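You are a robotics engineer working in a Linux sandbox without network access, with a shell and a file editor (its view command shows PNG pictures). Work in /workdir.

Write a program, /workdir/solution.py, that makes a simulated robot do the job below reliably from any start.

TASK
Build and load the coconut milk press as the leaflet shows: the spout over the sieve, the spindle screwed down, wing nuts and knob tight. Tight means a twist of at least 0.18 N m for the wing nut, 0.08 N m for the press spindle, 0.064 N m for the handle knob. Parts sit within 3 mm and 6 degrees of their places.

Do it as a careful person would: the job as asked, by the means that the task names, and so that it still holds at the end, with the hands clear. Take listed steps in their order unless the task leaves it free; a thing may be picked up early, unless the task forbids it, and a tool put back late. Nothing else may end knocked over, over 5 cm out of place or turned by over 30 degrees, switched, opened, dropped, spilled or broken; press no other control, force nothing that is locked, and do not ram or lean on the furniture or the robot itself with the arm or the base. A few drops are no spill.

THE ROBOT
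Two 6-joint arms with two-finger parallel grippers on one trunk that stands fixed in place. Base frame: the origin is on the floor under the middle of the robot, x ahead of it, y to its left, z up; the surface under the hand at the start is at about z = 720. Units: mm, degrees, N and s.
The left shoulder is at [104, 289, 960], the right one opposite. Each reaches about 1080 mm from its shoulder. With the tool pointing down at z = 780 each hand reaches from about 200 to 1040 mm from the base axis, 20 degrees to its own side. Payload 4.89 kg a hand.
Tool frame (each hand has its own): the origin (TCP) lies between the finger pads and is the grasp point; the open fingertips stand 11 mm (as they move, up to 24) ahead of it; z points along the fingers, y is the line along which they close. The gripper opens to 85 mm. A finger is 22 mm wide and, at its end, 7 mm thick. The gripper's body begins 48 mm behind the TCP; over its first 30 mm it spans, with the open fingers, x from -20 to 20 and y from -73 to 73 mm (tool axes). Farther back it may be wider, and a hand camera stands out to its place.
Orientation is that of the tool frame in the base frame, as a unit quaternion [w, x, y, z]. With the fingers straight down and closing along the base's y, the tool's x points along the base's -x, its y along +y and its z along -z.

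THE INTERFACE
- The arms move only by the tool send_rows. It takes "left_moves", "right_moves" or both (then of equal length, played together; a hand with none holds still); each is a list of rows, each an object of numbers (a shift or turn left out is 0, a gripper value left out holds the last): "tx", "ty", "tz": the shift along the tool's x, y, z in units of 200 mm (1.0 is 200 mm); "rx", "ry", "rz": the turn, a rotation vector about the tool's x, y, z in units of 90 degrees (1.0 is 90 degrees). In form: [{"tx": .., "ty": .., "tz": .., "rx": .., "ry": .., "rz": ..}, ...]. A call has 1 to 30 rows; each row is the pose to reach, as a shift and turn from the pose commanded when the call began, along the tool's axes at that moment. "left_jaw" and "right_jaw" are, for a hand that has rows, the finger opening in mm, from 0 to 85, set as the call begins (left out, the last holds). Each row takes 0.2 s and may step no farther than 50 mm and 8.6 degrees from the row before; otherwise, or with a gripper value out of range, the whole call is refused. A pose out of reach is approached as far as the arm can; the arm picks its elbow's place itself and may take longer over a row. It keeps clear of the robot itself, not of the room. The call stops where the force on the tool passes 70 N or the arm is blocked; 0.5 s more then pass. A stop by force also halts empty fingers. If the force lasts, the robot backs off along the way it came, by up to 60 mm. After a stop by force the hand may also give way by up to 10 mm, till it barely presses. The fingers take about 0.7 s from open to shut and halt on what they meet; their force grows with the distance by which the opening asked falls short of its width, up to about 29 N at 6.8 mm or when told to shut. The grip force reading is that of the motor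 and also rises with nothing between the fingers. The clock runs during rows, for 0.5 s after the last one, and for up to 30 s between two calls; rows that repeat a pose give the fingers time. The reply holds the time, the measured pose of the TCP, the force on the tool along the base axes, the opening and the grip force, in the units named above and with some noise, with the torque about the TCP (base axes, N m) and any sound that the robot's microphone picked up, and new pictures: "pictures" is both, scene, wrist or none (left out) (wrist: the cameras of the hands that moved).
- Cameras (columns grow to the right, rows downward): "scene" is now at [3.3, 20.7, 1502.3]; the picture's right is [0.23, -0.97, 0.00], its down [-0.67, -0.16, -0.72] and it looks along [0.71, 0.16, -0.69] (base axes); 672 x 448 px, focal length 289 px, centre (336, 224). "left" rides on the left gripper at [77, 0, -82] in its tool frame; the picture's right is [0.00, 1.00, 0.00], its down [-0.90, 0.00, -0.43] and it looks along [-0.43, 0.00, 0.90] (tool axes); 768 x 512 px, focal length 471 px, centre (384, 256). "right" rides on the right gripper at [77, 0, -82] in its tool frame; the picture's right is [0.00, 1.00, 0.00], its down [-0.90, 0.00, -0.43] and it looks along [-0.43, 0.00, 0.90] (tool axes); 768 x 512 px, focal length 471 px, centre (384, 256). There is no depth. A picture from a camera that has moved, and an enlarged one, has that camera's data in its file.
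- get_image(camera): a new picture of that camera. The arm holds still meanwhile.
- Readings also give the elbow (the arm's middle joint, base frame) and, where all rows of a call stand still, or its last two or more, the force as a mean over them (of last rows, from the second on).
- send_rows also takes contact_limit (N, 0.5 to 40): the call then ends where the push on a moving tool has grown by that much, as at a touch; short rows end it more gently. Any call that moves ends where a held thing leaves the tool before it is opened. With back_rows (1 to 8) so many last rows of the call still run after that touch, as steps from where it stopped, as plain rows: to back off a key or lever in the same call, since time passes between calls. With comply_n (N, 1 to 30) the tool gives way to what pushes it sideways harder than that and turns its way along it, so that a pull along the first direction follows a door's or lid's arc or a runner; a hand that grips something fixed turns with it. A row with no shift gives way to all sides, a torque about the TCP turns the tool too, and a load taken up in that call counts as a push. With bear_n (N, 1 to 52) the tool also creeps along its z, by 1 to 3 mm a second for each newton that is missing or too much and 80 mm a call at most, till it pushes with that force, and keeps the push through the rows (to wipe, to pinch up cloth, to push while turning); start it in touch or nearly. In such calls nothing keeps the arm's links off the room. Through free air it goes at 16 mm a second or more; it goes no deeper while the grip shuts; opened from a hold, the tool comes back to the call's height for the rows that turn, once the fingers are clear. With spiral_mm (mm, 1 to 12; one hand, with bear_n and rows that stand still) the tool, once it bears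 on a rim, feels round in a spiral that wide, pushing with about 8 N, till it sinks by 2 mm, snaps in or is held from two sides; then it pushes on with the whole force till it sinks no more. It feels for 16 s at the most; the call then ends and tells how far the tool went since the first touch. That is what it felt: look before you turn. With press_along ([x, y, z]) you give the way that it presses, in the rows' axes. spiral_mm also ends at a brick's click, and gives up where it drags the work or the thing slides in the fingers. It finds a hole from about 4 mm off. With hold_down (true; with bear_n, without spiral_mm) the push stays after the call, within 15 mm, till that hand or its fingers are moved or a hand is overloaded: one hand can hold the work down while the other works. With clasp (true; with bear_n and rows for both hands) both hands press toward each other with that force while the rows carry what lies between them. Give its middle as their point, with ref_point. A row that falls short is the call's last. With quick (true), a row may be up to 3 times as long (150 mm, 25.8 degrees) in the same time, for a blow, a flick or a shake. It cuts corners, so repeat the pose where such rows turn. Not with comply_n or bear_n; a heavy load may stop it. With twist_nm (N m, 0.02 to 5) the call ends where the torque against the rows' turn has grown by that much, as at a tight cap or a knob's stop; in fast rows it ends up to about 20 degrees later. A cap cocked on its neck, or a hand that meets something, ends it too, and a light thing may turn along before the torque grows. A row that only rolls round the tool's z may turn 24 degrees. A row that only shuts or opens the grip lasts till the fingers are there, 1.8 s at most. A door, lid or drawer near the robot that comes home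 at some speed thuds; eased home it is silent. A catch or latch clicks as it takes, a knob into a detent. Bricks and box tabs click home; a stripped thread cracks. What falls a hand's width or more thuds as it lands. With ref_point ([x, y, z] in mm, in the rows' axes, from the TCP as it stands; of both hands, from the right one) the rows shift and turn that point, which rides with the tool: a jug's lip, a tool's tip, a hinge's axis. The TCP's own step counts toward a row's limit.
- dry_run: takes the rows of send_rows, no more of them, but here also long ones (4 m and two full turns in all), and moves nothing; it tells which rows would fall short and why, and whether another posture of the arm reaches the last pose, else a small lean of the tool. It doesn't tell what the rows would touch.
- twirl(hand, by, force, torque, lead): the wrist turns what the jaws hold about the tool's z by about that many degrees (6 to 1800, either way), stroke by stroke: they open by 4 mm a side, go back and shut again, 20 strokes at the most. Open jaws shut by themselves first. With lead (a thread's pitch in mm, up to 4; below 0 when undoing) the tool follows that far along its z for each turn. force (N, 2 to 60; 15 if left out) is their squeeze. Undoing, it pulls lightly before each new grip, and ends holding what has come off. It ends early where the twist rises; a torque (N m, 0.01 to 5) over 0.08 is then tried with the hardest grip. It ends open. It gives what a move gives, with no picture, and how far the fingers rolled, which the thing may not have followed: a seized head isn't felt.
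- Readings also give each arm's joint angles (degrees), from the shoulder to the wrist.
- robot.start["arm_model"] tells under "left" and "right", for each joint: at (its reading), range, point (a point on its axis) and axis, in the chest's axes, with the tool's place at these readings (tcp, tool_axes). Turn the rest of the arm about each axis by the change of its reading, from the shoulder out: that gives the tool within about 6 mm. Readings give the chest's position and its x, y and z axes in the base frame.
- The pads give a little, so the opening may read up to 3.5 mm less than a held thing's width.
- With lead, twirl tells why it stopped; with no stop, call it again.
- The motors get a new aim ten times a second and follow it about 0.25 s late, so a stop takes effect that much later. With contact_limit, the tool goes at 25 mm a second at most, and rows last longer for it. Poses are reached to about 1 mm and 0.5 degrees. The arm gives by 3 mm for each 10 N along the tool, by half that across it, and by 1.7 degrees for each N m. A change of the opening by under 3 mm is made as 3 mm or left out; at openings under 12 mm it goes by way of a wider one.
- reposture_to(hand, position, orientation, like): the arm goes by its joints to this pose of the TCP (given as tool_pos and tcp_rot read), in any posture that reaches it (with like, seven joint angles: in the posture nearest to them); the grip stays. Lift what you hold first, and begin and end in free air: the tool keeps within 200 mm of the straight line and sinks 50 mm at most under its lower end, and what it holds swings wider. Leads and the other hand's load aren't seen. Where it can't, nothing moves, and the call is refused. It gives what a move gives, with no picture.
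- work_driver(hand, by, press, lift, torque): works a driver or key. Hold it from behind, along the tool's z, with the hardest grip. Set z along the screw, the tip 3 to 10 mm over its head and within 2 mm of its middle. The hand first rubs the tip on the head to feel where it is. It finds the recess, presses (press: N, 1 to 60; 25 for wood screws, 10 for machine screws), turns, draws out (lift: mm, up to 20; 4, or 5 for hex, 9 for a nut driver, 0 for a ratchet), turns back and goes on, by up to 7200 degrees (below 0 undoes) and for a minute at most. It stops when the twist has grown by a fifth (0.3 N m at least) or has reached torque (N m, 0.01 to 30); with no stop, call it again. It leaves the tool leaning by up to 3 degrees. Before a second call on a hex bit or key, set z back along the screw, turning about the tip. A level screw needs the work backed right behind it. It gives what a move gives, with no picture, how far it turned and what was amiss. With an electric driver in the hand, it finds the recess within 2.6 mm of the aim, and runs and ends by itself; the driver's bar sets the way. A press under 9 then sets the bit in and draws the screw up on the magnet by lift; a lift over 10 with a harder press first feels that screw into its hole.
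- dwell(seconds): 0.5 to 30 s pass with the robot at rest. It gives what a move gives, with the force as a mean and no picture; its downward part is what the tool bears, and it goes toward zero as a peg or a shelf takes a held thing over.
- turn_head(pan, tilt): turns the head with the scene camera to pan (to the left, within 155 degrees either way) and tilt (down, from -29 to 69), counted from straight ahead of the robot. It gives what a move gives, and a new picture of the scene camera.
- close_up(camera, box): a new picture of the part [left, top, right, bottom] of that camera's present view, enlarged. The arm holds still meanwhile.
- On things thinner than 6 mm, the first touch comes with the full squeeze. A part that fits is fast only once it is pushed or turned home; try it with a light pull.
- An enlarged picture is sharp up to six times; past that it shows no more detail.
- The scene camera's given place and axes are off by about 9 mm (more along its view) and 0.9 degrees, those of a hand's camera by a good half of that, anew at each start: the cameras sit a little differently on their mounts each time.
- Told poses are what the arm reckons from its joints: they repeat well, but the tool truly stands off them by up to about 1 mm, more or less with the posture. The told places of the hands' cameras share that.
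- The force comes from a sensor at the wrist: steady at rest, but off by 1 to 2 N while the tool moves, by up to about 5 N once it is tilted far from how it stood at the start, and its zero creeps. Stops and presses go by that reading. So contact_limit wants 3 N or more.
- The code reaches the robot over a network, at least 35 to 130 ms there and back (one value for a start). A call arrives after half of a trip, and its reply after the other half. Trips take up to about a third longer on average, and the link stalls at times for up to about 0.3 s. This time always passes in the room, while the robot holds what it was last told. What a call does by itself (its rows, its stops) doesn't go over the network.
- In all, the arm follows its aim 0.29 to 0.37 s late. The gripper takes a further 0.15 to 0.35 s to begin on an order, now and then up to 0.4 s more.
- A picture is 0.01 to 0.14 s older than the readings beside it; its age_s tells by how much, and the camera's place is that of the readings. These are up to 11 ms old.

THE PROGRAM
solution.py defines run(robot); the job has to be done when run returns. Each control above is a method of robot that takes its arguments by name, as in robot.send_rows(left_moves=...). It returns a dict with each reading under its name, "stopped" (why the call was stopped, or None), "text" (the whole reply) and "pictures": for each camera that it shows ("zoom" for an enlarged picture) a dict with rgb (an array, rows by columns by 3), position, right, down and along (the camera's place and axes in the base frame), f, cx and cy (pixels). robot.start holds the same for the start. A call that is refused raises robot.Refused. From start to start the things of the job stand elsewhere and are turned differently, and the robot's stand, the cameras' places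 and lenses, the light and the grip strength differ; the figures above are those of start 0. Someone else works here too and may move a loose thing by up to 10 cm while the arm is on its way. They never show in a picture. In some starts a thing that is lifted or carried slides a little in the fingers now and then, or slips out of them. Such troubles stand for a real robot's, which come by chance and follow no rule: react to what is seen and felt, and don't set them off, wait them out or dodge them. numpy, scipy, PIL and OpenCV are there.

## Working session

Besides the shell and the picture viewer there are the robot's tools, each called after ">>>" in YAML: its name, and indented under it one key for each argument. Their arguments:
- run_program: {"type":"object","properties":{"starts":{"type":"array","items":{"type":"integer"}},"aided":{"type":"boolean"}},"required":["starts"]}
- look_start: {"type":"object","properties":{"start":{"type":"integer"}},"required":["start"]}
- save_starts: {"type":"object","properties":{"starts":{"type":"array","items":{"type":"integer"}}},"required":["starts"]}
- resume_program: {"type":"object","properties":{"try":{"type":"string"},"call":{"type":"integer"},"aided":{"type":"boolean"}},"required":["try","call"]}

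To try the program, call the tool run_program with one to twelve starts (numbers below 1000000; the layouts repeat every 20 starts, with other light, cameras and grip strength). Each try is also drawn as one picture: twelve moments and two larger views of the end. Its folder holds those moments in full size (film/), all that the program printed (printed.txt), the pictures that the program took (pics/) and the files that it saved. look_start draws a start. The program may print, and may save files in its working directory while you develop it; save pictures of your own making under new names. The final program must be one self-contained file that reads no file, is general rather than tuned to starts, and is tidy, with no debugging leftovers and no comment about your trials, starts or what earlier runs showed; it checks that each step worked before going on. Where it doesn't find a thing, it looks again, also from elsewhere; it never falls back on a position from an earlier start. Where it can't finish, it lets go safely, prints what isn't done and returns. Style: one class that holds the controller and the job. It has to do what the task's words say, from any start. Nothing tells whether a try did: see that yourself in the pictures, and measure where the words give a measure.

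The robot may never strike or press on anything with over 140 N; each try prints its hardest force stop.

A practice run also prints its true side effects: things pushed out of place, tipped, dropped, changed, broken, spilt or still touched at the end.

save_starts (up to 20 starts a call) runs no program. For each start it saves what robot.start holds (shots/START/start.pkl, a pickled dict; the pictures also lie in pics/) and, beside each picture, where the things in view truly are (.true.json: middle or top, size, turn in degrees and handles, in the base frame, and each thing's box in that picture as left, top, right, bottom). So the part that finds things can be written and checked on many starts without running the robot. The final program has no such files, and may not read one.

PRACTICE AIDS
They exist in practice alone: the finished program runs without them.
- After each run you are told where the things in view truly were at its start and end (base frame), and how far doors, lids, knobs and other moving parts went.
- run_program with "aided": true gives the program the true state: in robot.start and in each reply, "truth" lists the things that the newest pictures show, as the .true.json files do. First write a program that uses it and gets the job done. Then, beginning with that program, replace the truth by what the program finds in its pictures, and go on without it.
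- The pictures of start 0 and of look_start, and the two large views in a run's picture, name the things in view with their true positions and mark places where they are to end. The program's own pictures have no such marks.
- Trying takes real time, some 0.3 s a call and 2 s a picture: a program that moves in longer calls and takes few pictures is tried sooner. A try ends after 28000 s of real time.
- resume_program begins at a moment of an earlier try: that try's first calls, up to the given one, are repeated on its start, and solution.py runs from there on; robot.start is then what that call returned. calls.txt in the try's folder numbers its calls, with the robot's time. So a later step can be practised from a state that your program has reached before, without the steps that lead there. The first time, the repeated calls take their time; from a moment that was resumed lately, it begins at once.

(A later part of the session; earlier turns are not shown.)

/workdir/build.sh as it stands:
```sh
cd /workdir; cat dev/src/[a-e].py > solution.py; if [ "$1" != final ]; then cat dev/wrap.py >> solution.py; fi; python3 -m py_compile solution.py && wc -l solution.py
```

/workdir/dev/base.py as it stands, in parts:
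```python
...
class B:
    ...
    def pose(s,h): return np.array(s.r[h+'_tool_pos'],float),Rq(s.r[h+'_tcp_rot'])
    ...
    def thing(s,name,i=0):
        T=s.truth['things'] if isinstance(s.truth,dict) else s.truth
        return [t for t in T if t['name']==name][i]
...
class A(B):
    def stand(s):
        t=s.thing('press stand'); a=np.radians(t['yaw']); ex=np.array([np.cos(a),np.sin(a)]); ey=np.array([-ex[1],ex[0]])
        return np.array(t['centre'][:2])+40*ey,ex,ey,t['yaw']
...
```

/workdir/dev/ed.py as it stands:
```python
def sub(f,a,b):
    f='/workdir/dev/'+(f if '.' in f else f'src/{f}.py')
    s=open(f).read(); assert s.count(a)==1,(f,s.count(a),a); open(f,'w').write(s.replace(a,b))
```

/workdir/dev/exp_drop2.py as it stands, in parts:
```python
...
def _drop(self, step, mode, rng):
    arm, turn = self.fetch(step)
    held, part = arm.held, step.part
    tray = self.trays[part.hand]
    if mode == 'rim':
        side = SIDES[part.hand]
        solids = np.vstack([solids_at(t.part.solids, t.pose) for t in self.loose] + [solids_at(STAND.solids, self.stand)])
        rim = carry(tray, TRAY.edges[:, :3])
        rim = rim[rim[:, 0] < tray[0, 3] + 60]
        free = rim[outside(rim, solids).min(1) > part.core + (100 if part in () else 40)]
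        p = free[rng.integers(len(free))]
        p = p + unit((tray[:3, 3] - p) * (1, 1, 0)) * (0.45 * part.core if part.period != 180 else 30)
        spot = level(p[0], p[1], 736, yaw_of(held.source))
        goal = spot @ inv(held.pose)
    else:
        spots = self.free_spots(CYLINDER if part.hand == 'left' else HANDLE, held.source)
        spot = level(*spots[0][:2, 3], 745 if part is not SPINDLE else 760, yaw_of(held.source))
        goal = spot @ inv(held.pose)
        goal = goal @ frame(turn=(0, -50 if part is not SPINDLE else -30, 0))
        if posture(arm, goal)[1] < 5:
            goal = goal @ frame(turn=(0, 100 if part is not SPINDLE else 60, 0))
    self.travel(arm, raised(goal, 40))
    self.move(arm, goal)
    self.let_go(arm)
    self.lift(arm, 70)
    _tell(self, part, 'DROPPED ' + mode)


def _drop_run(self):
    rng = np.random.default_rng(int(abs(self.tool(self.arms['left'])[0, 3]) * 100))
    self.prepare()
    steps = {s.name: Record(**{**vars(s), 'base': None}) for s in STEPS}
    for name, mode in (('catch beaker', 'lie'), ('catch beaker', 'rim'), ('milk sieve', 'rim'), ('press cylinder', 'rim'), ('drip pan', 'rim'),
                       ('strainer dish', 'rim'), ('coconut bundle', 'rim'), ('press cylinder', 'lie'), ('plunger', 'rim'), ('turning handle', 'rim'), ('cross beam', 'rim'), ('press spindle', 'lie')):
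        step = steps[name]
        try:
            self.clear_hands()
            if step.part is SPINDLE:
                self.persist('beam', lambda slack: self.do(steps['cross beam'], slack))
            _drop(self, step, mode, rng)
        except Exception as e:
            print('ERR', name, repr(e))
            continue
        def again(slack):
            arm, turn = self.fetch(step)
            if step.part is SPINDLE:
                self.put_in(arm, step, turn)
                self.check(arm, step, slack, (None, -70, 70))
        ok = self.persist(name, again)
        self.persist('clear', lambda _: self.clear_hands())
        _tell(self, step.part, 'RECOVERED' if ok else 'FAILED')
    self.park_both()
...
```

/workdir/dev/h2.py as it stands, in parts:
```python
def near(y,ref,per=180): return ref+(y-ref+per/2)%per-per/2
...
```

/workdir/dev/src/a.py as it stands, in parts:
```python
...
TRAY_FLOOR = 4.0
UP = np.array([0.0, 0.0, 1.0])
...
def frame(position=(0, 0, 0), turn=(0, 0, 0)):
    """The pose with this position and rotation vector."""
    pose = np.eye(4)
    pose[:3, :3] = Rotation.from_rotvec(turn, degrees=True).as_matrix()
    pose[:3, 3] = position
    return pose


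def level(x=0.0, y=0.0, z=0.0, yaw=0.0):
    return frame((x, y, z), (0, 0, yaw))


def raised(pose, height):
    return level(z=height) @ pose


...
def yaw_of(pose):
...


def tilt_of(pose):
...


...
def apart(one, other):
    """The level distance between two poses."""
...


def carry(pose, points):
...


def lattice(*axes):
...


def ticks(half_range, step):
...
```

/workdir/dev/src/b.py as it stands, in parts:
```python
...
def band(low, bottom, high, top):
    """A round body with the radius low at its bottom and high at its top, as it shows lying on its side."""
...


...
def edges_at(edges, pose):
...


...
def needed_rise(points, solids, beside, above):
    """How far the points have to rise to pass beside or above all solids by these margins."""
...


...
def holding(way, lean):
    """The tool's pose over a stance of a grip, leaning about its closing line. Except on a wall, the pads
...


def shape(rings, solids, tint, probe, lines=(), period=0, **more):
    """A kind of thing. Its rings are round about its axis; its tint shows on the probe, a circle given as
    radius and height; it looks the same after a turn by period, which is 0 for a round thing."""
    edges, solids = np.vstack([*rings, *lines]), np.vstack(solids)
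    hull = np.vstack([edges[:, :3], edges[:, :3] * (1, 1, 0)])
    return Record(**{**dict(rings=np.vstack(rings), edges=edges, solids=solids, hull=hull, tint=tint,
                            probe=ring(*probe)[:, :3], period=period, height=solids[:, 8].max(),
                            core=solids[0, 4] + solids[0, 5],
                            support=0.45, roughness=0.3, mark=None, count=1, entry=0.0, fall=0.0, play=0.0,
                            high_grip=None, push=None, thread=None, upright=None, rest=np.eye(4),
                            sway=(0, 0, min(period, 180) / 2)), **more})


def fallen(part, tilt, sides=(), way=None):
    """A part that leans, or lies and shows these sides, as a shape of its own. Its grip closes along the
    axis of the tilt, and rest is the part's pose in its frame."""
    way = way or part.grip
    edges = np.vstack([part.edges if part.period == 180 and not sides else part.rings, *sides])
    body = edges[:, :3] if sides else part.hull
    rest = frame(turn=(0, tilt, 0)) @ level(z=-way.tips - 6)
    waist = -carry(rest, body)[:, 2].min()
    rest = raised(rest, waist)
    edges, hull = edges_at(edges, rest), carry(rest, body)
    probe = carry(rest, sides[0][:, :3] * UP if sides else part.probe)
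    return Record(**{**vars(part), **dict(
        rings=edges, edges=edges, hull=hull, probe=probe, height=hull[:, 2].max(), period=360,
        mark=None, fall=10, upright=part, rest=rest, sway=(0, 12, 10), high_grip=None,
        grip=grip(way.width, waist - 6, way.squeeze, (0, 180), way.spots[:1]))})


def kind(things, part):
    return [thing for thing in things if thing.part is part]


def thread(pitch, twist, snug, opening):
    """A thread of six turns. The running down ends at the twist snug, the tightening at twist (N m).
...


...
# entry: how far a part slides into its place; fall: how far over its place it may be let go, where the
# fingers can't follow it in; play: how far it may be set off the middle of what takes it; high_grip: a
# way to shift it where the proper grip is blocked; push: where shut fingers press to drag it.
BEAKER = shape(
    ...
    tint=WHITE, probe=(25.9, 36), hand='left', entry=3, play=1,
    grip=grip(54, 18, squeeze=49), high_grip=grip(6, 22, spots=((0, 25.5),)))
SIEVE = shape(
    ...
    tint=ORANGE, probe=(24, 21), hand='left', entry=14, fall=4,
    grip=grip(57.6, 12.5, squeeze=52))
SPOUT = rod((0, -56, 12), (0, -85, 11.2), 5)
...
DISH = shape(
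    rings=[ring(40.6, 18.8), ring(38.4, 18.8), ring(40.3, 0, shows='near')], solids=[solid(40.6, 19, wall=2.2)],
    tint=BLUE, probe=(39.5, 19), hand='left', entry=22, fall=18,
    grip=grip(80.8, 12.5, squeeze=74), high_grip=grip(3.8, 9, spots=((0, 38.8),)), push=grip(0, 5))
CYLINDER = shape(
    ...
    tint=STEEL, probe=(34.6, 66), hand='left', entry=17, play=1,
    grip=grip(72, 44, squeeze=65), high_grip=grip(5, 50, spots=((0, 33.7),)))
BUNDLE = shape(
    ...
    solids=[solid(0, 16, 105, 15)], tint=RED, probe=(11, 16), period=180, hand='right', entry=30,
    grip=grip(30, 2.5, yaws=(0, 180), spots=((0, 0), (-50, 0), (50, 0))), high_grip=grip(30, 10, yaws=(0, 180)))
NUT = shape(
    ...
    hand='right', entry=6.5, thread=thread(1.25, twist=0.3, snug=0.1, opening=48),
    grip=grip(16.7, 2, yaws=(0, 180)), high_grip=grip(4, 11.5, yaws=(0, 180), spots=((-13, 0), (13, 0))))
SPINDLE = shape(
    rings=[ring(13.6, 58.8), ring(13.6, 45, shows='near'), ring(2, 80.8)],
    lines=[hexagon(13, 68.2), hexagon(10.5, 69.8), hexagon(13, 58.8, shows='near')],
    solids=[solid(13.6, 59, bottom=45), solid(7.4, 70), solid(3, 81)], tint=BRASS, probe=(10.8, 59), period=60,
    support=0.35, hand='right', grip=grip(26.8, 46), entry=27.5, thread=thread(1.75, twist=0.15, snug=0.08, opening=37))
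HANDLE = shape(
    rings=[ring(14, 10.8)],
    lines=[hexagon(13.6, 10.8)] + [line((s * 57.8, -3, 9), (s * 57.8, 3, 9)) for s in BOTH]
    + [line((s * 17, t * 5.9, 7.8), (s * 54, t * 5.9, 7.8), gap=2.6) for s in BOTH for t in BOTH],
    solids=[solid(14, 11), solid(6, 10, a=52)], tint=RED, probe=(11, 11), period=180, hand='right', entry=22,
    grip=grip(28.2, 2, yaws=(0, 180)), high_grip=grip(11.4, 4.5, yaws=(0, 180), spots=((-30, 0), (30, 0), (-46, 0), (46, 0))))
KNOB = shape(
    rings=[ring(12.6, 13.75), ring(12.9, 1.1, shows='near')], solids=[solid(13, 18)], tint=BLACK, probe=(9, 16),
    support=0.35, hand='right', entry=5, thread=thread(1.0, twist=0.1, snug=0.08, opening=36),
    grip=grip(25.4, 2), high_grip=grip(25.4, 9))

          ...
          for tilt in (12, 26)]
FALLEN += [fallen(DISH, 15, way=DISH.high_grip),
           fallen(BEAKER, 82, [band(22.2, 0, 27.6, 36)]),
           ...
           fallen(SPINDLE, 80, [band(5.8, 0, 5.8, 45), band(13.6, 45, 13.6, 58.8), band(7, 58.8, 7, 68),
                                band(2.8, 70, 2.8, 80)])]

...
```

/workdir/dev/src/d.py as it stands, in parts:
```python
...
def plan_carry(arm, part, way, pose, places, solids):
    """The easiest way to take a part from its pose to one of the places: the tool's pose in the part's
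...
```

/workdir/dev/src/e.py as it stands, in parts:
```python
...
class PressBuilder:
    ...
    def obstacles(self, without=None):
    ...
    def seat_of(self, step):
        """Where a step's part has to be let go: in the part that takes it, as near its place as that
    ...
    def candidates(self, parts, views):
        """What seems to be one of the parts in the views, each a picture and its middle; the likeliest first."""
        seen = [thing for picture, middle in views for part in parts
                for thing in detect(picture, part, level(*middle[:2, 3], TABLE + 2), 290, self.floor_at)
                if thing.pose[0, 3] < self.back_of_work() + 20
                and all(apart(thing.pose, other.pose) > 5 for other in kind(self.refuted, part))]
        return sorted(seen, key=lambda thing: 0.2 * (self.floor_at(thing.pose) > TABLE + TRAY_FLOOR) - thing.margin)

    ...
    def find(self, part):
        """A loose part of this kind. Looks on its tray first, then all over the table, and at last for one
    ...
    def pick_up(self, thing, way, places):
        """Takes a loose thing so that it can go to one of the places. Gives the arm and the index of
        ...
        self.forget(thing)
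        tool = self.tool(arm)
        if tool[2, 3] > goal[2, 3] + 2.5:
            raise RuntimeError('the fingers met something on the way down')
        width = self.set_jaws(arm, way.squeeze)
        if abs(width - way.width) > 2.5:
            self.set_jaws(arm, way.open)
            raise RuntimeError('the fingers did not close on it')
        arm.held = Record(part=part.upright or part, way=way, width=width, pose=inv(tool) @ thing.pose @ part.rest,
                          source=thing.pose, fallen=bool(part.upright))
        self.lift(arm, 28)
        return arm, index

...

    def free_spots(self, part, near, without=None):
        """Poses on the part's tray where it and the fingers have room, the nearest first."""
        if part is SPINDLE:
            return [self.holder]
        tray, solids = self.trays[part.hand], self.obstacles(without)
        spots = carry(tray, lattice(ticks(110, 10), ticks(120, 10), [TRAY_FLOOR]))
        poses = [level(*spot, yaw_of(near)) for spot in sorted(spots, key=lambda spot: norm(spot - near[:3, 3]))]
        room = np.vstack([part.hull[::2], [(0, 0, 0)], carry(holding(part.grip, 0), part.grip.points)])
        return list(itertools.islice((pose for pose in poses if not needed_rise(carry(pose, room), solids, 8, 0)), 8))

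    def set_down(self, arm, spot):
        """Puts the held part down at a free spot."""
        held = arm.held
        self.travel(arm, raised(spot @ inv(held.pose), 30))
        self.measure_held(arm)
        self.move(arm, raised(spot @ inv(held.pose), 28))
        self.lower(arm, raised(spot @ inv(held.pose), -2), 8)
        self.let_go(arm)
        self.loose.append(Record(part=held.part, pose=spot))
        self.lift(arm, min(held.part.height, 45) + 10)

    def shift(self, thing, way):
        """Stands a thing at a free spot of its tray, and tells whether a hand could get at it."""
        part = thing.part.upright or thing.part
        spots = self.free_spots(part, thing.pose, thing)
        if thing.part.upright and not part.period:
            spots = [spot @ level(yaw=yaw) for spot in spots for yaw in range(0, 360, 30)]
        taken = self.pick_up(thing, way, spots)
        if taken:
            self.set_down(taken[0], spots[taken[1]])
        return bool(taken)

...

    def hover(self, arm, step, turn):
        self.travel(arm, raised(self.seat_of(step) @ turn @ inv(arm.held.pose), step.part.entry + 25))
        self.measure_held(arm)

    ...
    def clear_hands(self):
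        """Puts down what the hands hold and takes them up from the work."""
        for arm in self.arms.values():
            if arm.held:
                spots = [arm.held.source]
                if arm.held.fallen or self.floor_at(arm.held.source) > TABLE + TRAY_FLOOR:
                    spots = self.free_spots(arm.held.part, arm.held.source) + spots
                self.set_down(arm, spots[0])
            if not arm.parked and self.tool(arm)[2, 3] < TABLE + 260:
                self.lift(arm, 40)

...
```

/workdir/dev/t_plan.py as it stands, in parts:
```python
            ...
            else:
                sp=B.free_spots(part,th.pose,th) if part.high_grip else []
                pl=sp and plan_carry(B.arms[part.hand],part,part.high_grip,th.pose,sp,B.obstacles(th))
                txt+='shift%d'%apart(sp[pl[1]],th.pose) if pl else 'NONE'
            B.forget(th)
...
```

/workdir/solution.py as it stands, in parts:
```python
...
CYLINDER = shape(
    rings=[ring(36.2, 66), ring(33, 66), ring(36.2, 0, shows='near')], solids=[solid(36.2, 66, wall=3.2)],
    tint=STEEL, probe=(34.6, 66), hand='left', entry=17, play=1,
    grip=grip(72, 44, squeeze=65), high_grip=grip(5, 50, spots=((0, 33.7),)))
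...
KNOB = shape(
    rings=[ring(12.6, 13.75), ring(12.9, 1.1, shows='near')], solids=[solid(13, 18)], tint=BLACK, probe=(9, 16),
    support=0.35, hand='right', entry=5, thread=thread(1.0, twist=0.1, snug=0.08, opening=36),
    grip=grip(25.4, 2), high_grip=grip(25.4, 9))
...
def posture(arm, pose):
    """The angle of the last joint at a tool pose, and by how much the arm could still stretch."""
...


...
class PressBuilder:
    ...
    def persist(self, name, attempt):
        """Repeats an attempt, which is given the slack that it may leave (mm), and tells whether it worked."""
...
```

```bash
cd /workdir/dev; python3 - <<'E'
from ed import sub
import re
sub('b','high_grip=None, push=None','spare=[], push=None')
s=open('src/b.py').read()
a=s.index('def fallen('); b=s.index('def kind(')
s=s[:a]+'''def fallen(part, tilt, sides=(), way=None, spare=(), **more):
    """A part that leans, or lies and shows these sides, as a shape of its own. Its grip closes along the
    axis of the tilt, and rest is the part's pose in its frame."""
    way = way or part.grip
    edges = np.vstack([part.edges if part.period == 180 else part.rings, *sides])
    body = edges[:, :3] if sides else part.hull
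    rest = frame(turn=(0, tilt, 0)) @ level(z=-way.tips - 6)
    waist = -carry(rest, body)[:, 2].min()
    rest = raised(rest, waist)
    edges, hull = edges_at(edges, rest), carry(rest, body)
    way = grip(way.width, waist - 6, way.squeeze, (0, 180), way.spots[:1])
    return Record(**{**vars(part), **more, **dict(
        rings=edges, edges=edges, hull=hull, probe=carry(rest, sides[0][:, :3] * UP if sides else part.probe),
        height=hull[:, 2].max(), period=360, mark=None, fall=10, upright=part, rest=rest, sway=(0, 12, 10),
        grip=way, spare=[way, *spare])})


'''+s[b:]
s=s.replace("""# fingers can't follow it in; play: how far it may be set off the middle of what takes it; high_grip: a
# way to shift it where the proper grip is blocked;""","""# fingers can't follow it in; play: how far it may be set off the middle of what takes it; spare: grips
# to shift it with where the proper one is blocked;""")
s=s.replace("high_grip=grip(6, 22, spots=((0, 25.5),)))","spare=[grip(6, 22, spots=((0, 25.5),))])")
s=s.replace("grip=grip(57.6, 12.5, squeeze=52))","grip=grip(57.6, 12.5, squeeze=52), spare=[grip(12.5, 14, spots=((0, 22.8),))])")
s=s.replace("high_grip=grip(3.8, 9, spots=((0, 38.8),)), push","spare=[grip(3.8, 9, spots=((0, 38.8),))], push")
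s=s.replace("high_grip=grip(5, 50, spots=((0, 33.7),)))","spare=[grip(5, 50, spots=((0, 33.7),))])")
s=s.replace("high_grip=grip(30, 10, yaws=(0, 180)))","spare=[grip(30, 10, yaws=(0, 180))])")
s=s.replace("    grip=grip(16.7, 2, yaws=(0, 180)), high_grip=grip(4, 11.5, yaws=(0, 180), spots=((-13, 0), (13, 0))))",
"    grip=grip(16.7, 2, yaws=(0, 180)),\n    spare=[grip(4, 11.5, yaws=(0, 180), spots=((-13, 0), (13, 0))), grip(37, 10, yaws=(90, 270))])")
s=s.replace("    grip=grip(28.2, 2, yaws=(0, 180)), high_grip=grip(11.4, 4.5, yaws=(0, 180), spots=((-30, 0), (30, 0), (-46, 0), (46, 0))))",
"    grip=grip(28.2, 2, yaws=(0, 180)),\n    spare=[grip(11.4, 4.5, yaws=(0, 180), spots=((-30, 0), (30, 0), (-46, 0), (46, 0)))])")
s=s.replace("high_grip=grip(25.4, 9))","spare=[grip(25.4, 9)])")
s=s.replace("way=DISH.high_grip","way=DISH.spare[0]")
s=s.replace("    support=0.35, hand='right', grip=grip(26.8, 46), entry=27.5, thread=thread(1.75, twist=0.15, snug=0.08, opening=37))",
"    hand='right', entry=27.5, thread=thread(1.75, twist=0.15, snug=0.08, opening=37), grip=grip(26.8, 46))")
s=s.replace("""band(2.8, 70, 2.8, 80)])]""","""band(2.8, 70, 2.8, 80)], support=0.35,
                  spare=[grip(26.8, 10, yaws=(0, 180)), grip(11.6, 4, yaws=(0, 180), spots=((-24, 0),))])]""")
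open('src/b.py','w').write(s)
assert 'high_grip' not in s

s=open('src/e.py').read()
a=s.index('    def free_spots('); b=s.index('    def set_down(')
s=s[:a]+'''    def free_spots(self, part, near, without=None):
        """Poses on the part's tray where it and the hand have room, the nearest first."""
        if part is SPINDLE:
            return [self.holder]
        tray, solids = self.trays[part.hand], self.obstacles(without)
        spots = carry(tray, lattice(ticks(110, 10), ticks(120, 10), [TRAY_FLOOR]))
        poses = [level(*spot, yaw_of(near)) for spot in sorted(spots, key=lambda spot: norm(spot - near[:3, 3]))]
        hand = carry(level(yaw=180) @ holding(part.grip, 36 if part.upright else 0), part.grip.points)
        room = np.vstack([part.hull[::2], [(0, 0, 0)], hand])
        free = (pose @ part.rest for pose in poses if not needed_rise(carry(pose, room), solids, 8, 0))
        return list(itertools.islice(free, 8))

'''+s[b:]
a=s.index('    def shift('); b=s.index('    def hover(')
s=s[:a]+'''    def shift(self, thing):
        """Takes a thing to a free spot, and tells whether a hand could get at it. One that has fallen over
        is stood up, or else laid with its top toward the robot."""
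        part, choices = thing.part.upright or thing.part, []
        if part is not SPINDLE:
            yaws = range(0, 360, 30) if thing.part.upright and not part.period else [0]
            choices.append([spot @ level(yaw=yaw) for spot in self.free_spots(part, thing.pose, thing) for yaw in yaws])
        if thing.part.upright:
            choices.append(self.free_spots(thing.part, level(*thing.pose[:3, 3], 180), thing))
        for spots, way in itertools.product(choices, thing.part.spare):
            taken = self.pick_up(thing, way, spots)
            if taken:
                self.set_down(taken[0], spots[taken[1]])
                return True
        return False

    def fetch(self, step):
        """Takes a step's part, after shifting it where it has fallen over or lies too close to something.
        Gives the arm and the turn of the part on its seat."""
        part = step.part
        spacing = SPINDLE.period if part is HANDLE else 15 if part.thread else part.period or 15
        turns = [level(yaw=yaw) for yaw in range(0, 360, spacing)]
        places = [self.seat_of(step) @ turn for turn in turns]
        for _ in range(3):
            thing, self.astray = self.astray or self.find(part), None
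            taken = (thing.part is part or part is SPINDLE) and self.pick_up(thing, thing.part.grip, places)
            if taken:
                return taken[0], turns[taken[1]]
            if not self.shift(thing):
                break
        self.refuted.append(thing)
        raise RuntimeError('no hand can get at it')

'''+s[b:]
open('src/e.py','w').write(s)
sub('e','''        arm.held = Record(part=part.upright or part, way=way, width=width, pose=inv(tool) @ thing.pose @ part.rest,
                          source=thing.pose, fallen=bool(part.upright))
''','''        source = thing.pose @ part.rest
        arm.held = Record(part=part.upright or part, way=way, width=width, pose=inv(tool) @ source, source=source)
''')
sub('e','arm.held.fallen or ','')
sub('e','other.pose) > 5 for other in kind(self.refuted, part))]','other.pose) > 15 for other in kind(self.refuted, part))]')
s=open('t_plan.py').read()
s=s.replace("""                sp=B.free_spots(part,th.pose,th) if part.high_grip else []
                pl=sp and plan_carry(B.arms[part.hand],part,part.high_grip,th.pose,sp,B.obstacles(th))
                txt+='shift%d'%apart(sp[pl[1]],th.pose) if pl else 'NONE'""","""                sp=B.free_spots(part,th.pose,th)
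                pls=[plan_carry(B.arms[part.hand],part,w,th.pose,sp,B.obstacles(th)) for w in part.spare]
                txt+='shift'+','.join('%d@%d'%(apart(sp[pl[1]],th.pose),round(180-tilt_of(pl[0]))) if pl else '-' for pl in pls) if any(pls) else 'NONE'""")
open('t_plan.py','w').write(s)
E
python3 t_plan.py 0 2 4 5 6 7 9 11 12 18
```

```text
0 beak:0 siev:0 pan:0 dish:0 cyli:0 bund:0 plun:6 beam:0o nut:shift31@0,22@0/l nut:0/r spin:-12/l hand:-12 knob:12/l 8s
2 beak:0 siev:0 pan:0 dish:0 cyli:0 bund:0 plun:-18 beam:shift40@0 nut:-36/l nut:shift31@0,31@0/l spin:-24/l hand:-36 knob:-24/l 10s
4 beak:-6 siev:-6 pan:0 dish:0 cyli:0 bund:0 plun:0 beam:0 nut:0/r nut:shift34@30,41@0/r spin:0/r hand:shift125@0 knob:0/r 5s
5 beak:0 siev:0 pan:0 dish:0 cyli:0 bund:0 plun:-12 beam:-6o nut:-24/ls6 nut:0/r spin:-12/l hand:shift21@0 knob:-12/l 7s
6 beak:0 siev:0 pan:0 dish:0 cyli:0 bund:0 plun:0 beam:0 nut:shift129@0,107@30/r nut:0/r spin:0/r hand:0 knob:0/r 4s
7 beak:0 siev:0 pan:0 dish:0 cyli:0 bund:0 plun:0 beam:0 nut:0/r nut:shift35@0,35@0/r spin:0/r hand:0 knob:-12/r 5s
9 beak:0 siev:0 pan:0 dish:12 cyli:-12 bund:-12 plun:-12 beam:-18 nut:-18/l nut:shift24@0,27@0/rs3 spin:-12/rc18_125 hand:12 knob:-12/rc18_115 7s
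11 beak:0 siev:0 pan:0 dish:0 cyli:0 bund:0 plun:0 beam:0 nut:shift-,39@0/r nut:0/r spin:0/r hand:0 knob:0/r 5s
12 beak:0 siev:0 pan:12 dish:-18 cyli:-18 bund:-18 plun:12 beam:-24 nut:shift31@0,27@0/ls9 nut:shift35@0,33@0/rs3 spin:-18/rc26_115 hand:18 knob:-18/rc26_105 9s
18 beak:24 siev:-24 pan:-6 dish:-6 cyli:6 bund:6 plun:-18 beam:-36 nut:-12/rs9 nut:shift12@0,31@0/l spin:-24/ls3 hand:shift75@0 knob:-24/lc18_155 12s
```

```bash
cd /workdir; python3 - <<'E'
s=open('dev/exp_drop2.py').read()
s=s.replace("""        spots = self.free_spots(CYLINDER if part.hand == 'left' else HANDLE, held.source)
        spot = level(*spots[0][:2, 3], 745 if part is not SPINDLE else 760, yaw_of(held.source))
        goal = spot @ inv(held.pose)
        goal = goal @ frame(turn=(0, -50 if part is not SPINDLE else -30, 0))
        if posture(arm, goal)[1] < 5:
            goal = goal @ frame(turn=(0, 100 if part is not SPINDLE else 60, 0))
""","""        near = tray @ level(*rng.uniform(-90, 90, 2))
        spots = self.free_spots(CYLINDER if part.hand == 'left' else KNOB, near)
        lean = 75 if part is not SPINDLE else 35
        for _ in range(200):
            goal = level(*spots[0][:2, 3], 790 if part is not SPINDLE else 800, rng.uniform(0, 360)) @ frame(turn=(0, 180 - lean, 0))
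            if posture(arm, raised(goal, 100))[1] > 15 and abs(posture(arm, goal)[0]) < 150 and not needed_rise(carry(goal, self.body(arm, 85)), self.obstacles(), 3, 3):
                break
        else:
            raise ValueError('no drop pose')
""")
a=s.index("    for name, mode in"); b=s.index("        step = steps[name]")
s=s[:a]+"""    for name, mode in (('catch beaker', 'lie'), ('milk sieve', 'rim'), ('press cylinder', 'lie'), ('press spindle', 'lie')):
"""+s[b:]
s=s.replace("""            if step.part is SPINDLE:
                self.persist('beam'""","""            if step.part is SPINDLE:
                self.persist('plunger', lambda slack: (self.fetch(steps['plunger']), self.set_down(self.arms['right'], level(*self.stand[:2, 3], 778))))
                self.persist('beam'""")
open('dev/exp_drop2.py','w').write(s)
E
bash build.sh; cat dev/exp_drop2.py >> solution.py
```

```text
1514 solution.py
```

>>> run_program:
  starts: [101,103,110,116,114]
  aided: true

```text
start 101: the program ran to its end; ended at 599 s after 252 calls; force stops 0; side effects: none; picture: runs/040_start101/film.png
truly, at the start (base frame, mm): press stand middle [757.0, 40.0, 817.0], turned 164.0 degrees; catch beaker middle [695.0, 280.0, 742.0], turned -99.0 degrees; milk sieve middle [784.0, 266.0, 734.0], turned -99.0 degrees; drip pan middle [917.0, 381.0, 738.0], turned 85.0 degrees; strainer dish middle [875.0, 268.0, 733.0], turned -99.0 degrees; press cylinder middle [726.0, 442.0, 757.0], turned -99.0 degrees; coconut bundle middle [751.0, 352.0, 742.0], turned -99.0 degrees; wooden plunger middle [708.0, -171.0, 744.0], turned -90.0 degrees; cross beam middle [903.0, -246.0, 732.0], turned -90.0 degrees; turning handle middle [794.0, -317.0,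 729.0], turned -151.0 degrees; wing nut middle [731.0, -233.0, 734.0], turned 10.0 degrees; wing nut middle [690.0, -410.0, 730.0], turned 54.0 degrees; press spindle middle [793.0, -161.0, 765.0], turned -90.0 degrees; handle knob middle [853.0, -195.0, 733.0], turned -31.0 degrees; teal spindle tray middle [798.0, -246.0, 733.0], turned -90.0 degrees; teal press tray middle [801.0, 350.0, 726.0], turned -99.0 degrees
truly, at the end (base frame, mm): press stand middle [757.0, 40.0, 817.0], turned 164.0 degrees; catch beaker middle [696.0, 280.0, 742.0], turned -99.0 degrees; milk sieve middle [810.0, 409.0, 734.0], turned -99.0 degrees; drip pan middle [917.0, 381.0, 738.0], turned 85.0 degrees; strainer dish middle [875.0, 268.0, 733.0], turned -99.0 degrees; press cylinder middle [726.0, 442.0, 757.0], turned -99.0 degrees; coconut bundle middle [751.0, 352.0, 742.0], turned -99.0 degrees; wooden plunger middle [746.0, 2.0, 798.0], turned -86.0 degrees; cross beam middle [747.0, 1.0, 893.0], turned 164.0 degrees; turning handle middle [794.0, -317.0, 729.0], turned -151.0 degrees; wing nut middle [731.0, -233.0, 734.0], turned 10.0 degrees; wing nut middle [690.0, -410.0, 730.0], turned 54.0 degrees; press spindle middle [747.0, 1.0, 914.0], turned -106.0 degrees; handle knob middle [853.0, -196.0, 733.0], turned -32.0 degrees
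ERR catch beaker ValueError('no drop pose')
DROPPED rim milk sieve call 59 [([825.0, 468.0, 739.0], 16)]
milk sieve: it is not where it was seen
milk sieve: it is not where it was seen
RECOVERED milk sieve call 116 [([810.0, 409.0, 734.0], 0)]
ERR press cylinder ValueError('no drop pose')
DROPPED lie press spindle call 180 [([849.0, -142.0, 737.0], 80)]
RECOVERED press spindle call 250 [([747.0, 1.0, 914.0], 0)]

start 103: the program ran to its end; ended at 379 s after 192 calls; force stops 0; side effects: none; picture: runs/040_start103/film.png
truly, at the start (base frame, mm): press stand middle [730.0, 40.0, 817.0], turned 177.0 degrees; catch beaker middle [685.0, 305.0, 742.0], turned -100.0 degrees; milk sieve middle [774.0, 289.0, 734.0], turned -100.0 degrees; drip pan middle [887.0, 425.0, 737.0], turned -51.0 degrees; strainer dish middle [865.0, 288.0, 733.0], turned -100.0 degrees; press cylinder middle [721.0, 466.0, 757.0], turned -100.0 degrees; coconut bundle middle [743.0, 376.0, 742.0], turned -100.0 degrees; wooden plunger middle [658.0, -171.0, 744.0], turned -90.0 degrees; cross beam middle [853.0, -246.0, 732.0], turned -90.0 degrees; turning handle middle [788.0, -291.0, 729.0], turned -90.0 degrees; wing nut middle [670.0, -298.0, 734.0], turned -58.0 degrees; wing nut middle [635.0, -359.0, 734.0], turned 101.0 degrees; press spindle middle [743.0, -161.0, 765.0], turned -90.0 degrees; handle knob middle [710.0, -402.0, 729.0], turned -161.0 degrees; teal spindle tray middle [748.0, -246.0, 733.0], turned -90.0 degrees; teal press tray middle [794.0, 372.0, 726.0], turned -100.0 degrees
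truly, at the end (base frame, mm): press stand middle [730.0, 40.0, 817.0], turned 177.0 degrees; catch beaker middle [685.0, 305.0, 742.0], turned -100.0 degrees; milk sieve middle [766.0, 259.0, 738.0], turned -100.0 degrees; drip pan middle [887.0, 425.0, 737.0], turned -51.0 degrees; strainer dish middle [865.0, 288.0, 733.0], turned -100.0 degrees; press cylinder middle [762.0, 446.0, 757.0], turned -99.0 degrees; coconut bundle middle [743.0, 376.0, 742.0], turned -100.0 degrees; wooden plunger middle [728.0, 1.0, 798.0], turned -90.0 degrees; cross beam middle [729.0, 1.0, 893.0], turned 177.0 degrees; turning handle middle [788.0, -291.0, 729.0], turned -90.0 degrees; wing nut middle [670.0, -298.0, 734.0], turned -58.0 degrees; wing nut middle [635.0, -359.0, 734.0], turned 101.0 degrees; press spindle middle [729.0, 1.0, 914.0], turned 115.0 degrees; handle knob middle [710.0, -402.0, 729.0], turned -161.0 degrees
ERR catch beaker ValueError('no drop pose')
DROPPED rim milk sieve call 61 [([766.0, 257.0, 738.0], 15)]
RECOVERED milk sieve call 80 [([766.0, 259.0, 738.0], 14)]
ERR press cylinder RuntimeError('it is not where it was seen')
DROPPED lie press spindle call 136 [([657.0, -236.0, 738.0], 90)]
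RECOVERED press spindle call 190 [([729.0, 1.0, 914.0], 0)]

start 110: the program ran to its end; ended at 555 s after 272 calls; force stops 0; side effects: none; picture: runs/040_start110/film.png
truly, at the start (base frame, mm): press stand middle [776.0, 42.0, 817.0], turned -6.0 degrees; catch beaker middle [698.0, 323.0, 742.0], turned -102.0 degrees; milk sieve middle [786.0, 304.0, 734.0], turned -102.0 degrees; drip pan middle [877.0, 433.0, 737.0], turned -102.0 degrees; strainer dish middle [877.0, 300.0, 733.0], turned -102.0 degrees; press cylinder middle [739.0, 483.0, 757.0], turned -102.0 degrees; coconut bundle middle [758.0, 392.0, 742.0], turned -102.0 degrees; wooden plunger middle [727.0, -159.0, 744.0], turned -91.0 degrees; cross beam middle [920.0, -238.0, 732.0], turned -91.0 degrees; turning handle middle [731.0, -305.0, 729.0], turned 87.0 degrees; wing nut middle [806.0, -205.0, 734.0], turned 108.0 degrees; wing nut middle [785.0, -279.0, 734.0], turned -56.0 degrees; press spindle middle [812.0, -151.0, 765.0], turned -91.0 degrees; handle knob middle [823.0, -393.0, 729.0], turned 3.0 degrees; teal press tray middle [808.0, 387.0, 726.0], turned -102.0 degrees
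truly, at the end (base frame, mm): press stand middle [776.0, 42.0, 817.0], turned -6.0 degrees; catch beaker middle [697.0, 323.0, 742.0], turned -102.0 degrees; milk sieve middle [768.0, 321.0, 734.0], turned -104.0 degrees; drip pan middle [877.0, 433.0, 737.0], turned -102.0 degrees; strainer dish middle [877.0, 300.0, 733.0], turned -102.0 degrees; press cylinder middle [738.0, 483.0, 757.0], turned -102.0 degrees; coconut bundle middle [758.0, 392.0, 742.0], turned -102.0 degrees; wooden plunger middle [780.0, 84.0, 798.0], turned -91.0 degrees; cross beam middle [781.0, 83.0, 893.0], turned 173.0 degrees; turning handle middle [731.0, -305.0, 729.0], turned 87.0 degrees; wing nut middle [806.0, -205.0, 734.0], turned 108.0 degrees; wing nut middle [785.0, -279.0, 734.0], turned -56.0 degrees; press spindle middle [781.0, 83.0, 914.0], turned 104.0 degrees; handle knob middle [823.0, -393.0, 729.0], turned 3.0 degrees
ERR catch beaker ValueError('no drop pose')
DROPPED rim milk sieve call 60 [([777.0, 273.0, 738.0], 15)]
milk sieve: it is not where it was seen
RECOVERED milk sieve call 82 [([768.0, 321.0, 734.0], 0)]
ERR press cylinder ValueError('no drop pose')
DROPPED lie press spindle call 146 [([844.0, -184.0, 737.0], 80)]
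press spindle: it does not go into its place
RECOVERED press spindle call 270 [([781.0, 83.0, 914.0], 0)]

start 116: the program ran to its end; ended at 529 s after 242 calls; force stops 0; side effects: none; picture: runs/040_start116/film.png
truly, at the start (base frame, mm): press stand middle [824.0, -58.0, 817.0], turned -91.0 degrees; catch beaker middle [656.0, 182.0, 742.0], turned -99.0 degrees; milk sieve middle [745.0, 168.0, 734.0], turned -99.0 degrees; drip pan middle [829.0, 301.0, 737.0], turned -99.0 degrees; strainer dish middle [848.0, 146.0, 733.0], turned 41.0 degrees; press cylinder middle [688.0, 344.0, 757.0], turned -99.0 degrees; coconut bundle middle [713.0, 254.0, 742.0], turned -99.0 degrees; wooden plunger middle [647.0, -270.0, 744.0], turned -86.0 degrees; cross beam middle [847.0, -333.0, 732.0], turned -86.0 degrees; turning handle middle [795.0, -349.0, 729.0], turned -78.0 degrees; wing nut middle [665.0, -359.0, 734.0], turned 86.0 degrees; wing nut middle [703.0, -447.0, 734.0], turned 123.0 degrees; press spindle middle [731.0, -255.0, 765.0], turned -86.0 degrees; handle knob middle [622.0, -369.0, 733.0], turned 163.0 degrees; teal spindle tray middle [742.0, -339.0, 733.0], turned -86.0 degrees; teal press tray middle [763.0, 251.0, 726.0], turned -99.0 degrees
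truly, at the end (base frame, mm): press stand middle [824.0, -58.0, 817.0], turned -91.0 degrees; catch beaker middle [655.0, 181.0, 742.0], turned -99.0 degrees; milk sieve middle [770.0, 213.0, 734.0], turned -99.0 degrees; drip pan middle [829.0, 301.0, 737.0], turned -99.0 degrees; strainer dish middle [848.0, 146.0, 733.0], turned 41.0 degrees; press cylinder middle [688.0, 344.0, 757.0], turned -99.0 degrees; coconut bundle middle [713.0, 254.0, 742.0], turned -99.0 degrees; wooden plunger middle [865.0, -61.0, 798.0], turned -87.0 degrees; cross beam middle [864.0, -60.0, 893.0], turned 89.0 degrees; turning handle middle [795.0, -349.0, 729.0], turned -78.0 degrees; wing nut middle [665.0, -359.0, 734.0], turned 86.0 degrees; wing nut middle [703.0, -447.0, 734.0], turned 123.0 degrees; press spindle middle [864.0, -60.0, 914.0], turned 131.0 degrees; handle knob middle [622.0, -369.0, 733.0], turned 163.0 degrees; ladle middle [467.0, 875.0, 802.0], turned -11.0 degrees
ERR catch beaker ValueError('no drop pose')
ERR milk sieve RuntimeError('the fingers met something on the way down')
ERR press cylinder ValueError('no drop pose')
DROPPED lie press spindle call 119 [([710.0, -325.0, 738.0], 90)]
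press spindle: it does not go into its place
RECOVERED press spindle call 240 [([864.0, -60.0, 914.0], 0)]

start 114: the program ran to its end; ended at 490 s after 216 calls; force stops 0; side effects: none; picture: runs/040_start114/film.png
truly, at the start (base frame, mm): press stand middle [777.0, -78.0, 817.0], turned 179.0 degrees; catch beaker middle [592.0, 220.0, 742.0], turned -106.0 degrees; milk sieve middle [679.0, 195.0, 734.0], turned -106.0 degrees; drip pan middle [779.0, 317.0, 737.0], turned -106.0 degrees; strainer dish middle [775.0, 194.0, 733.0], turned -27.0 degrees; press cylinder middle [644.0, 376.0, 757.0], turned -106.0 degrees; coconut bundle middle [657.0, 284.0, 742.0], turned -106.0 degrees; wooden plunger middle [590.0, -267.0, 744.0], turned -88.0 degrees; cross beam middle [788.0, -337.0, 732.0], turned -88.0 degrees; turning handle middle [699.0, -325.0, 729.0], turned -11.0 degrees; wing nut middle [698.0, -397.0, 734.0], turned 73.0 degrees; wing nut middle [689.0, -452.0, 734.0], turned -48.0 degrees; press spindle middle [675.0, -255.0, 765.0], turned -88.0 degrees; handle knob middle [573.0, -509.0, 729.0], turned -161.0 degrees; teal press tray middle [707.0, 275.0, 726.0], turned -106.0 degrees; teal spindle tray middle [683.0, -340.0, 733.0], turned -88.0 degrees
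truly, at the end (base frame, mm): press stand middle [777.0, -78.0, 817.0], turned 179.0 degrees; catch beaker middle [593.0, 219.0, 742.0], turned -106.0 degrees; milk sieve middle [681.0, 190.0, 734.0], turned 165.0 degrees; drip pan middle [779.0, 317.0, 737.0], turned -106.0 degrees; strainer dish middle [775.0, 194.0, 733.0], turned -27.0 degrees; press cylinder middle [645.0, 377.0, 757.0], turned -106.0 degrees; coconut bundle middle [657.0, 284.0, 742.0], turned -106.0 degrees; wooden plunger middle [777.0, -116.0, 798.0], turned -88.0 degrees; cross beam middle [777.0, -117.0, 893.0], turned -1.0 degrees; turning handle middle [699.0, -325.0, 729.0], turned -11.0 degrees; wing nut middle [698.0, -397.0, 734.0], turned 73.0 degrees; wing nut middle [689.0, -452.0, 734.0], turned -48.0 degrees; press spindle middle [777.0, -117.0, 914.0], turned 82.0 degrees; handle knob middle [573.0, -509.0, 729.0], turned -161.0 degrees; ladle middle [417.0, 875.0, 802.0], turned -11.0 degrees; teal spindle tray middle [683.0, -340.0, 733.0], turned -88.0 degrees
ERR catch beaker ValueError('no drop pose')
DROPPED rim milk sieve call 59 [([681.0, 157.0, 739.0], 17)]
milk sieve: it is not where it was seen
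RECOVERED milk sieve call 110 [([681.0, 190.0, 734.0], 0)]
ERR press cylinder ValueError('no drop pose')
DROPPED lie press spindle call 177 [([596.0, -329.0, 737.0], 80)]
RECOVERED press spindle call 214 [([777.0, -117.0, 914.0], 0)]
```

```bash
cd /workdir; grep -nE "found|measure |!!|STOP" runs/040_start116/log.txt | cut -d: -f2- | awk '$1>40 && $1<66' | cut -c1-200; echo; for r in 110 116; do grep -E "found|measure |!!|held|SHIFT|PUT_IN" runs/040_start$r/log.txt | awk -v r=$r '$1>(r==110?146:119)' | cut -c1-190; echo; done
```

```text
  42   76.7   > l 13 {'contact_limit': 4} [655.4 181.1 762.5] j7=-5 w=54.4 F[0.5 -0.1 0.6] T[0.03 0.06 0.00] STOP row 13 (left hand): the force on the tool changed by as much as 
  47   85.4  found milk sieve rest 0 (744.7 167.7 724.0 y-0.0 t0.0) margin 0.36 TRUE (745.0 168.0 724.0 y-99.0 t0.0) tilt 0
  49   89.6   measure milk sieve  exp (744.7 167.7 724.0 y-0.0 t0.0) got (744.6 167.3 724.0 y-0.0 t0.0) sup 0.89 TRUE (745.0 168.0 724.0 y-99.0 t0.0) tilt 0
  51   92.8   > l 7 {'contact_limit': 4} [745.0 167.3 761.7] j7=-5 w=68.4 F[0.4 0.2 1.1] T[-0.03 0.04 0.01] STOP row 5 (left hand): the force on the tool changed by as much as w
  51   92.8   !! pick_up the fingers met something on the way down
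  51   92.8  !! fetch the fingers met something on the way down
  54   97.6  found press cylinder rest 0 (688.2 343.3 724.0 y-0.0 t0.0) margin 0.46 TRUE (688.0 344.0 724.0 y-99.0 t0.0) tilt 0
  56  102.5   measure press cylinder  exp (688.2 343.3 724.0 y-0.0 t0.0) got (688.5 343.4 724.0 y-0.0 t0.0) sup 0.96 TRUE (688.0 344.0 724.0 y-99.0 t0.0) tilt 0
  63  114.3    measure press cylinder  exp (688.4 343.5 754.6 y-0.0 t0.1) got (688.1 342.6 754.6 y-0.0 t0.1) sup 0.89 TRUE (688.0 343.0 754.0 y-99.0 t0.0) tilt 0
  65  119.1   > l 13 {'contact_limit': 4} [688.1 343.3 785.9] j7=-4 w=71.6 F[1.0 0.2 -0.5] T[-0.07 0.19 -0.01] STOP row 13 (left hand): the force on the tool changed by as much as 

 162  296.0  found press spindle rest 80 (832.4 -181.7 723.9 y162.1 t0.1) margin 0.31 TRUE (844.0 -184.0 714.0 y-109.0 t0.0) tilt 80
 164  328.6   measure press spindle FALLEN80 exp (832.4 -181.7 723.9 y162.1 t0.1) got (832.4 -181.0 726.2 y162.2 t1.5) sup 0.64 TRUE (844.0 -184.0 714.0 y-109.0 t0.0) tilt 80
 168  336.3 PUT_IN right press spindle
 170  342.4   measure press spindle  exp (780.2 80.3 927.3 y23.9 t0.3) got (777.5 78.2 927.5 y24.0 t2.9) sup 0.70 TRUE (782.0 82.0 926.0 y104.0 t0.0) tilt 2
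 170  342.4  held [39.1 -0.1 45.0] [0.3 -126.3 0.2]
 200  384.7   measure press spindle  exp (780.6 82.1 926.6 y23.1 t0.5) got (780.6 82.0 926.6 y23.1 t0.5) sup 0.70 TRUE (787.0 86.0 924.0 y103.0 t0.0) tilt 5
 200  384.7  held [39.2 -0.2 44.9] [0.2 -126.3 0.3]
 229  426.6  !! put_in it does not go into its place
 231  431.4    measure press spindle  exp (881.7 -197.5 761.1 y162.2 t78.4) got (876.7 -196.1 778.2 y161.7 t97.3) sup 0.37 TRUE (846.0 -186.0 741.0 y-109.0 t0.0) tilt 83
 231  431.4   held [41.6 -0.0 27.2] [0.7 -107.5 0.7]
 252  486.3  found press spindle rest 80 (837.6 -183.2 723.9 y162.5 t0.4) margin 0.31 TRUE (849.0 -186.0 714.0 y-109.0 t0.0) tilt 80
 254  519.0   measure press spindle FALLEN80 exp (837.6 -183.2 723.9 y162.5 t0.4) got (837.6 -183.2 723.9 y162.8 t0.4) sup 0.51 TRUE (849.0 -186.0 714.0 y-109.0 t0.0) tilt 80
 258  526.7 PUT_IN right press spindle
 260  532.6   measure press spindle  exp (780.6 81.7 926.5 y23.5 t0.2) got (779.9 81.0 926.5 y23.8 t0.2) sup 0.65 TRUE (780.0 82.0 925.0 y105.0 t0.0) tilt 1
 260  532.6  held [30.3 -0.2 56.0] [-0.3 -136.0 0.2]
 268  548.2   measure press spindle  exp (781.5 82.0 873.8 y23.0 t0.0) got (782.3 81.9 873.8 y44.5 t0.0) sup 0.69 TRUE (781.0 83.0 874.0 y104.0 t0.0) tilt 0

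 135  267.4  found press spindle rest 80 (709.5 -315.2 723.8 y93.2 t8.3) margin 0.40 TRUE (710.0 -325.0 724.0 y-177.0 t0.0) tilt 90
 137  299.7   measure press spindle FALLEN80 exp (709.5 -315.2 723.8 y93.2 t8.3) got (709.2 -315.0 723.7 y93.3 t8.3) sup 0.45 TRUE (710.0 -325.0 724.0 y-177.0 t0.0) tilt 90
 141  307.8 PUT_IN right press spindle
 143  313.2   measure press spindle  exp (860.9 -57.6 927.8 y13.9 t0.1) got (855.9 -57.5 928.0 y13.9 t2.0) sup 0.78 TRUE (861.0 -59.0 927.0 y104.0 t0.0) tilt 1
 143  313.2  held [32.8 1.2 53.2] [0.1 -133.9 0.5]
 172  356.6   measure press spindle  exp (862.9 -58.2 926.4 y13.8 t0.3) got (862.8 -58.1 926.4 y13.8 t0.3) sup 0.72 TRUE (867.0 -60.0 925.0 y104.0 t0.0) tilt 1
 172  356.6  held [32.8 1.3 53.1] [0.1 -133.9 0.5]
 198  397.4  !! put_in it does not go into its place
 200  402.9    measure press spindle  exp (711.5 -364.5 767.1 y93.1 t88.3) got (711.2 -364.6 768.4 y93.0 t88.3) sup 0.70 TRUE (711.0 -325.0 749.0 y-176.0 t0.0) tilt 87
 200  402.9   held [33.7 1.7 52.2] [3.8 -133.8 -1.1]
 221  458.6  found press spindle rest 80 (716.1 -313.6 724.1 y90.8 t0.4) margin 0.38 TRUE (717.0 -326.0 712.0 y-174.0 t0.0) tilt 80
 223  491.0   measure press spindle FALLEN80 exp (716.1 -313.6 724.1 y90.8 t0.4) got (716.2 -313.6 724.1 y90.8 t0.4) sup 0.47 TRUE (717.0 -326.0 712.0 y-174.0 t0.0) tilt 80
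 227  499.0 PUT_IN right press spindle
 229  504.2   measure press spindle  exp (862.7 -58.8 926.5 y13.8 t0.3) got (861.7 -59.1 926.0 y13.8 t2.4) sup 0.79 TRUE (864.0 -59.0 925.0 y131.0 t0.0) tilt 1
 229  504.2  held [30.1 -0.3 56.6] [-0.1 -133.9 -0.0]
 238  521.5   measure press spindle  exp (863.7 -58.5 873.9 y13.7 t0.0) got (864.1 -58.5 873.9 y10.8 t0.0) sup 0.74 TRUE (864.0 -60.0 874.0 y131.0 t0.0) tilt 0
```

```bash
cd /workdir; bash build.sh; cp -r dev/src dev/old/src_fallen1
```

```text
1514 solution.py
```

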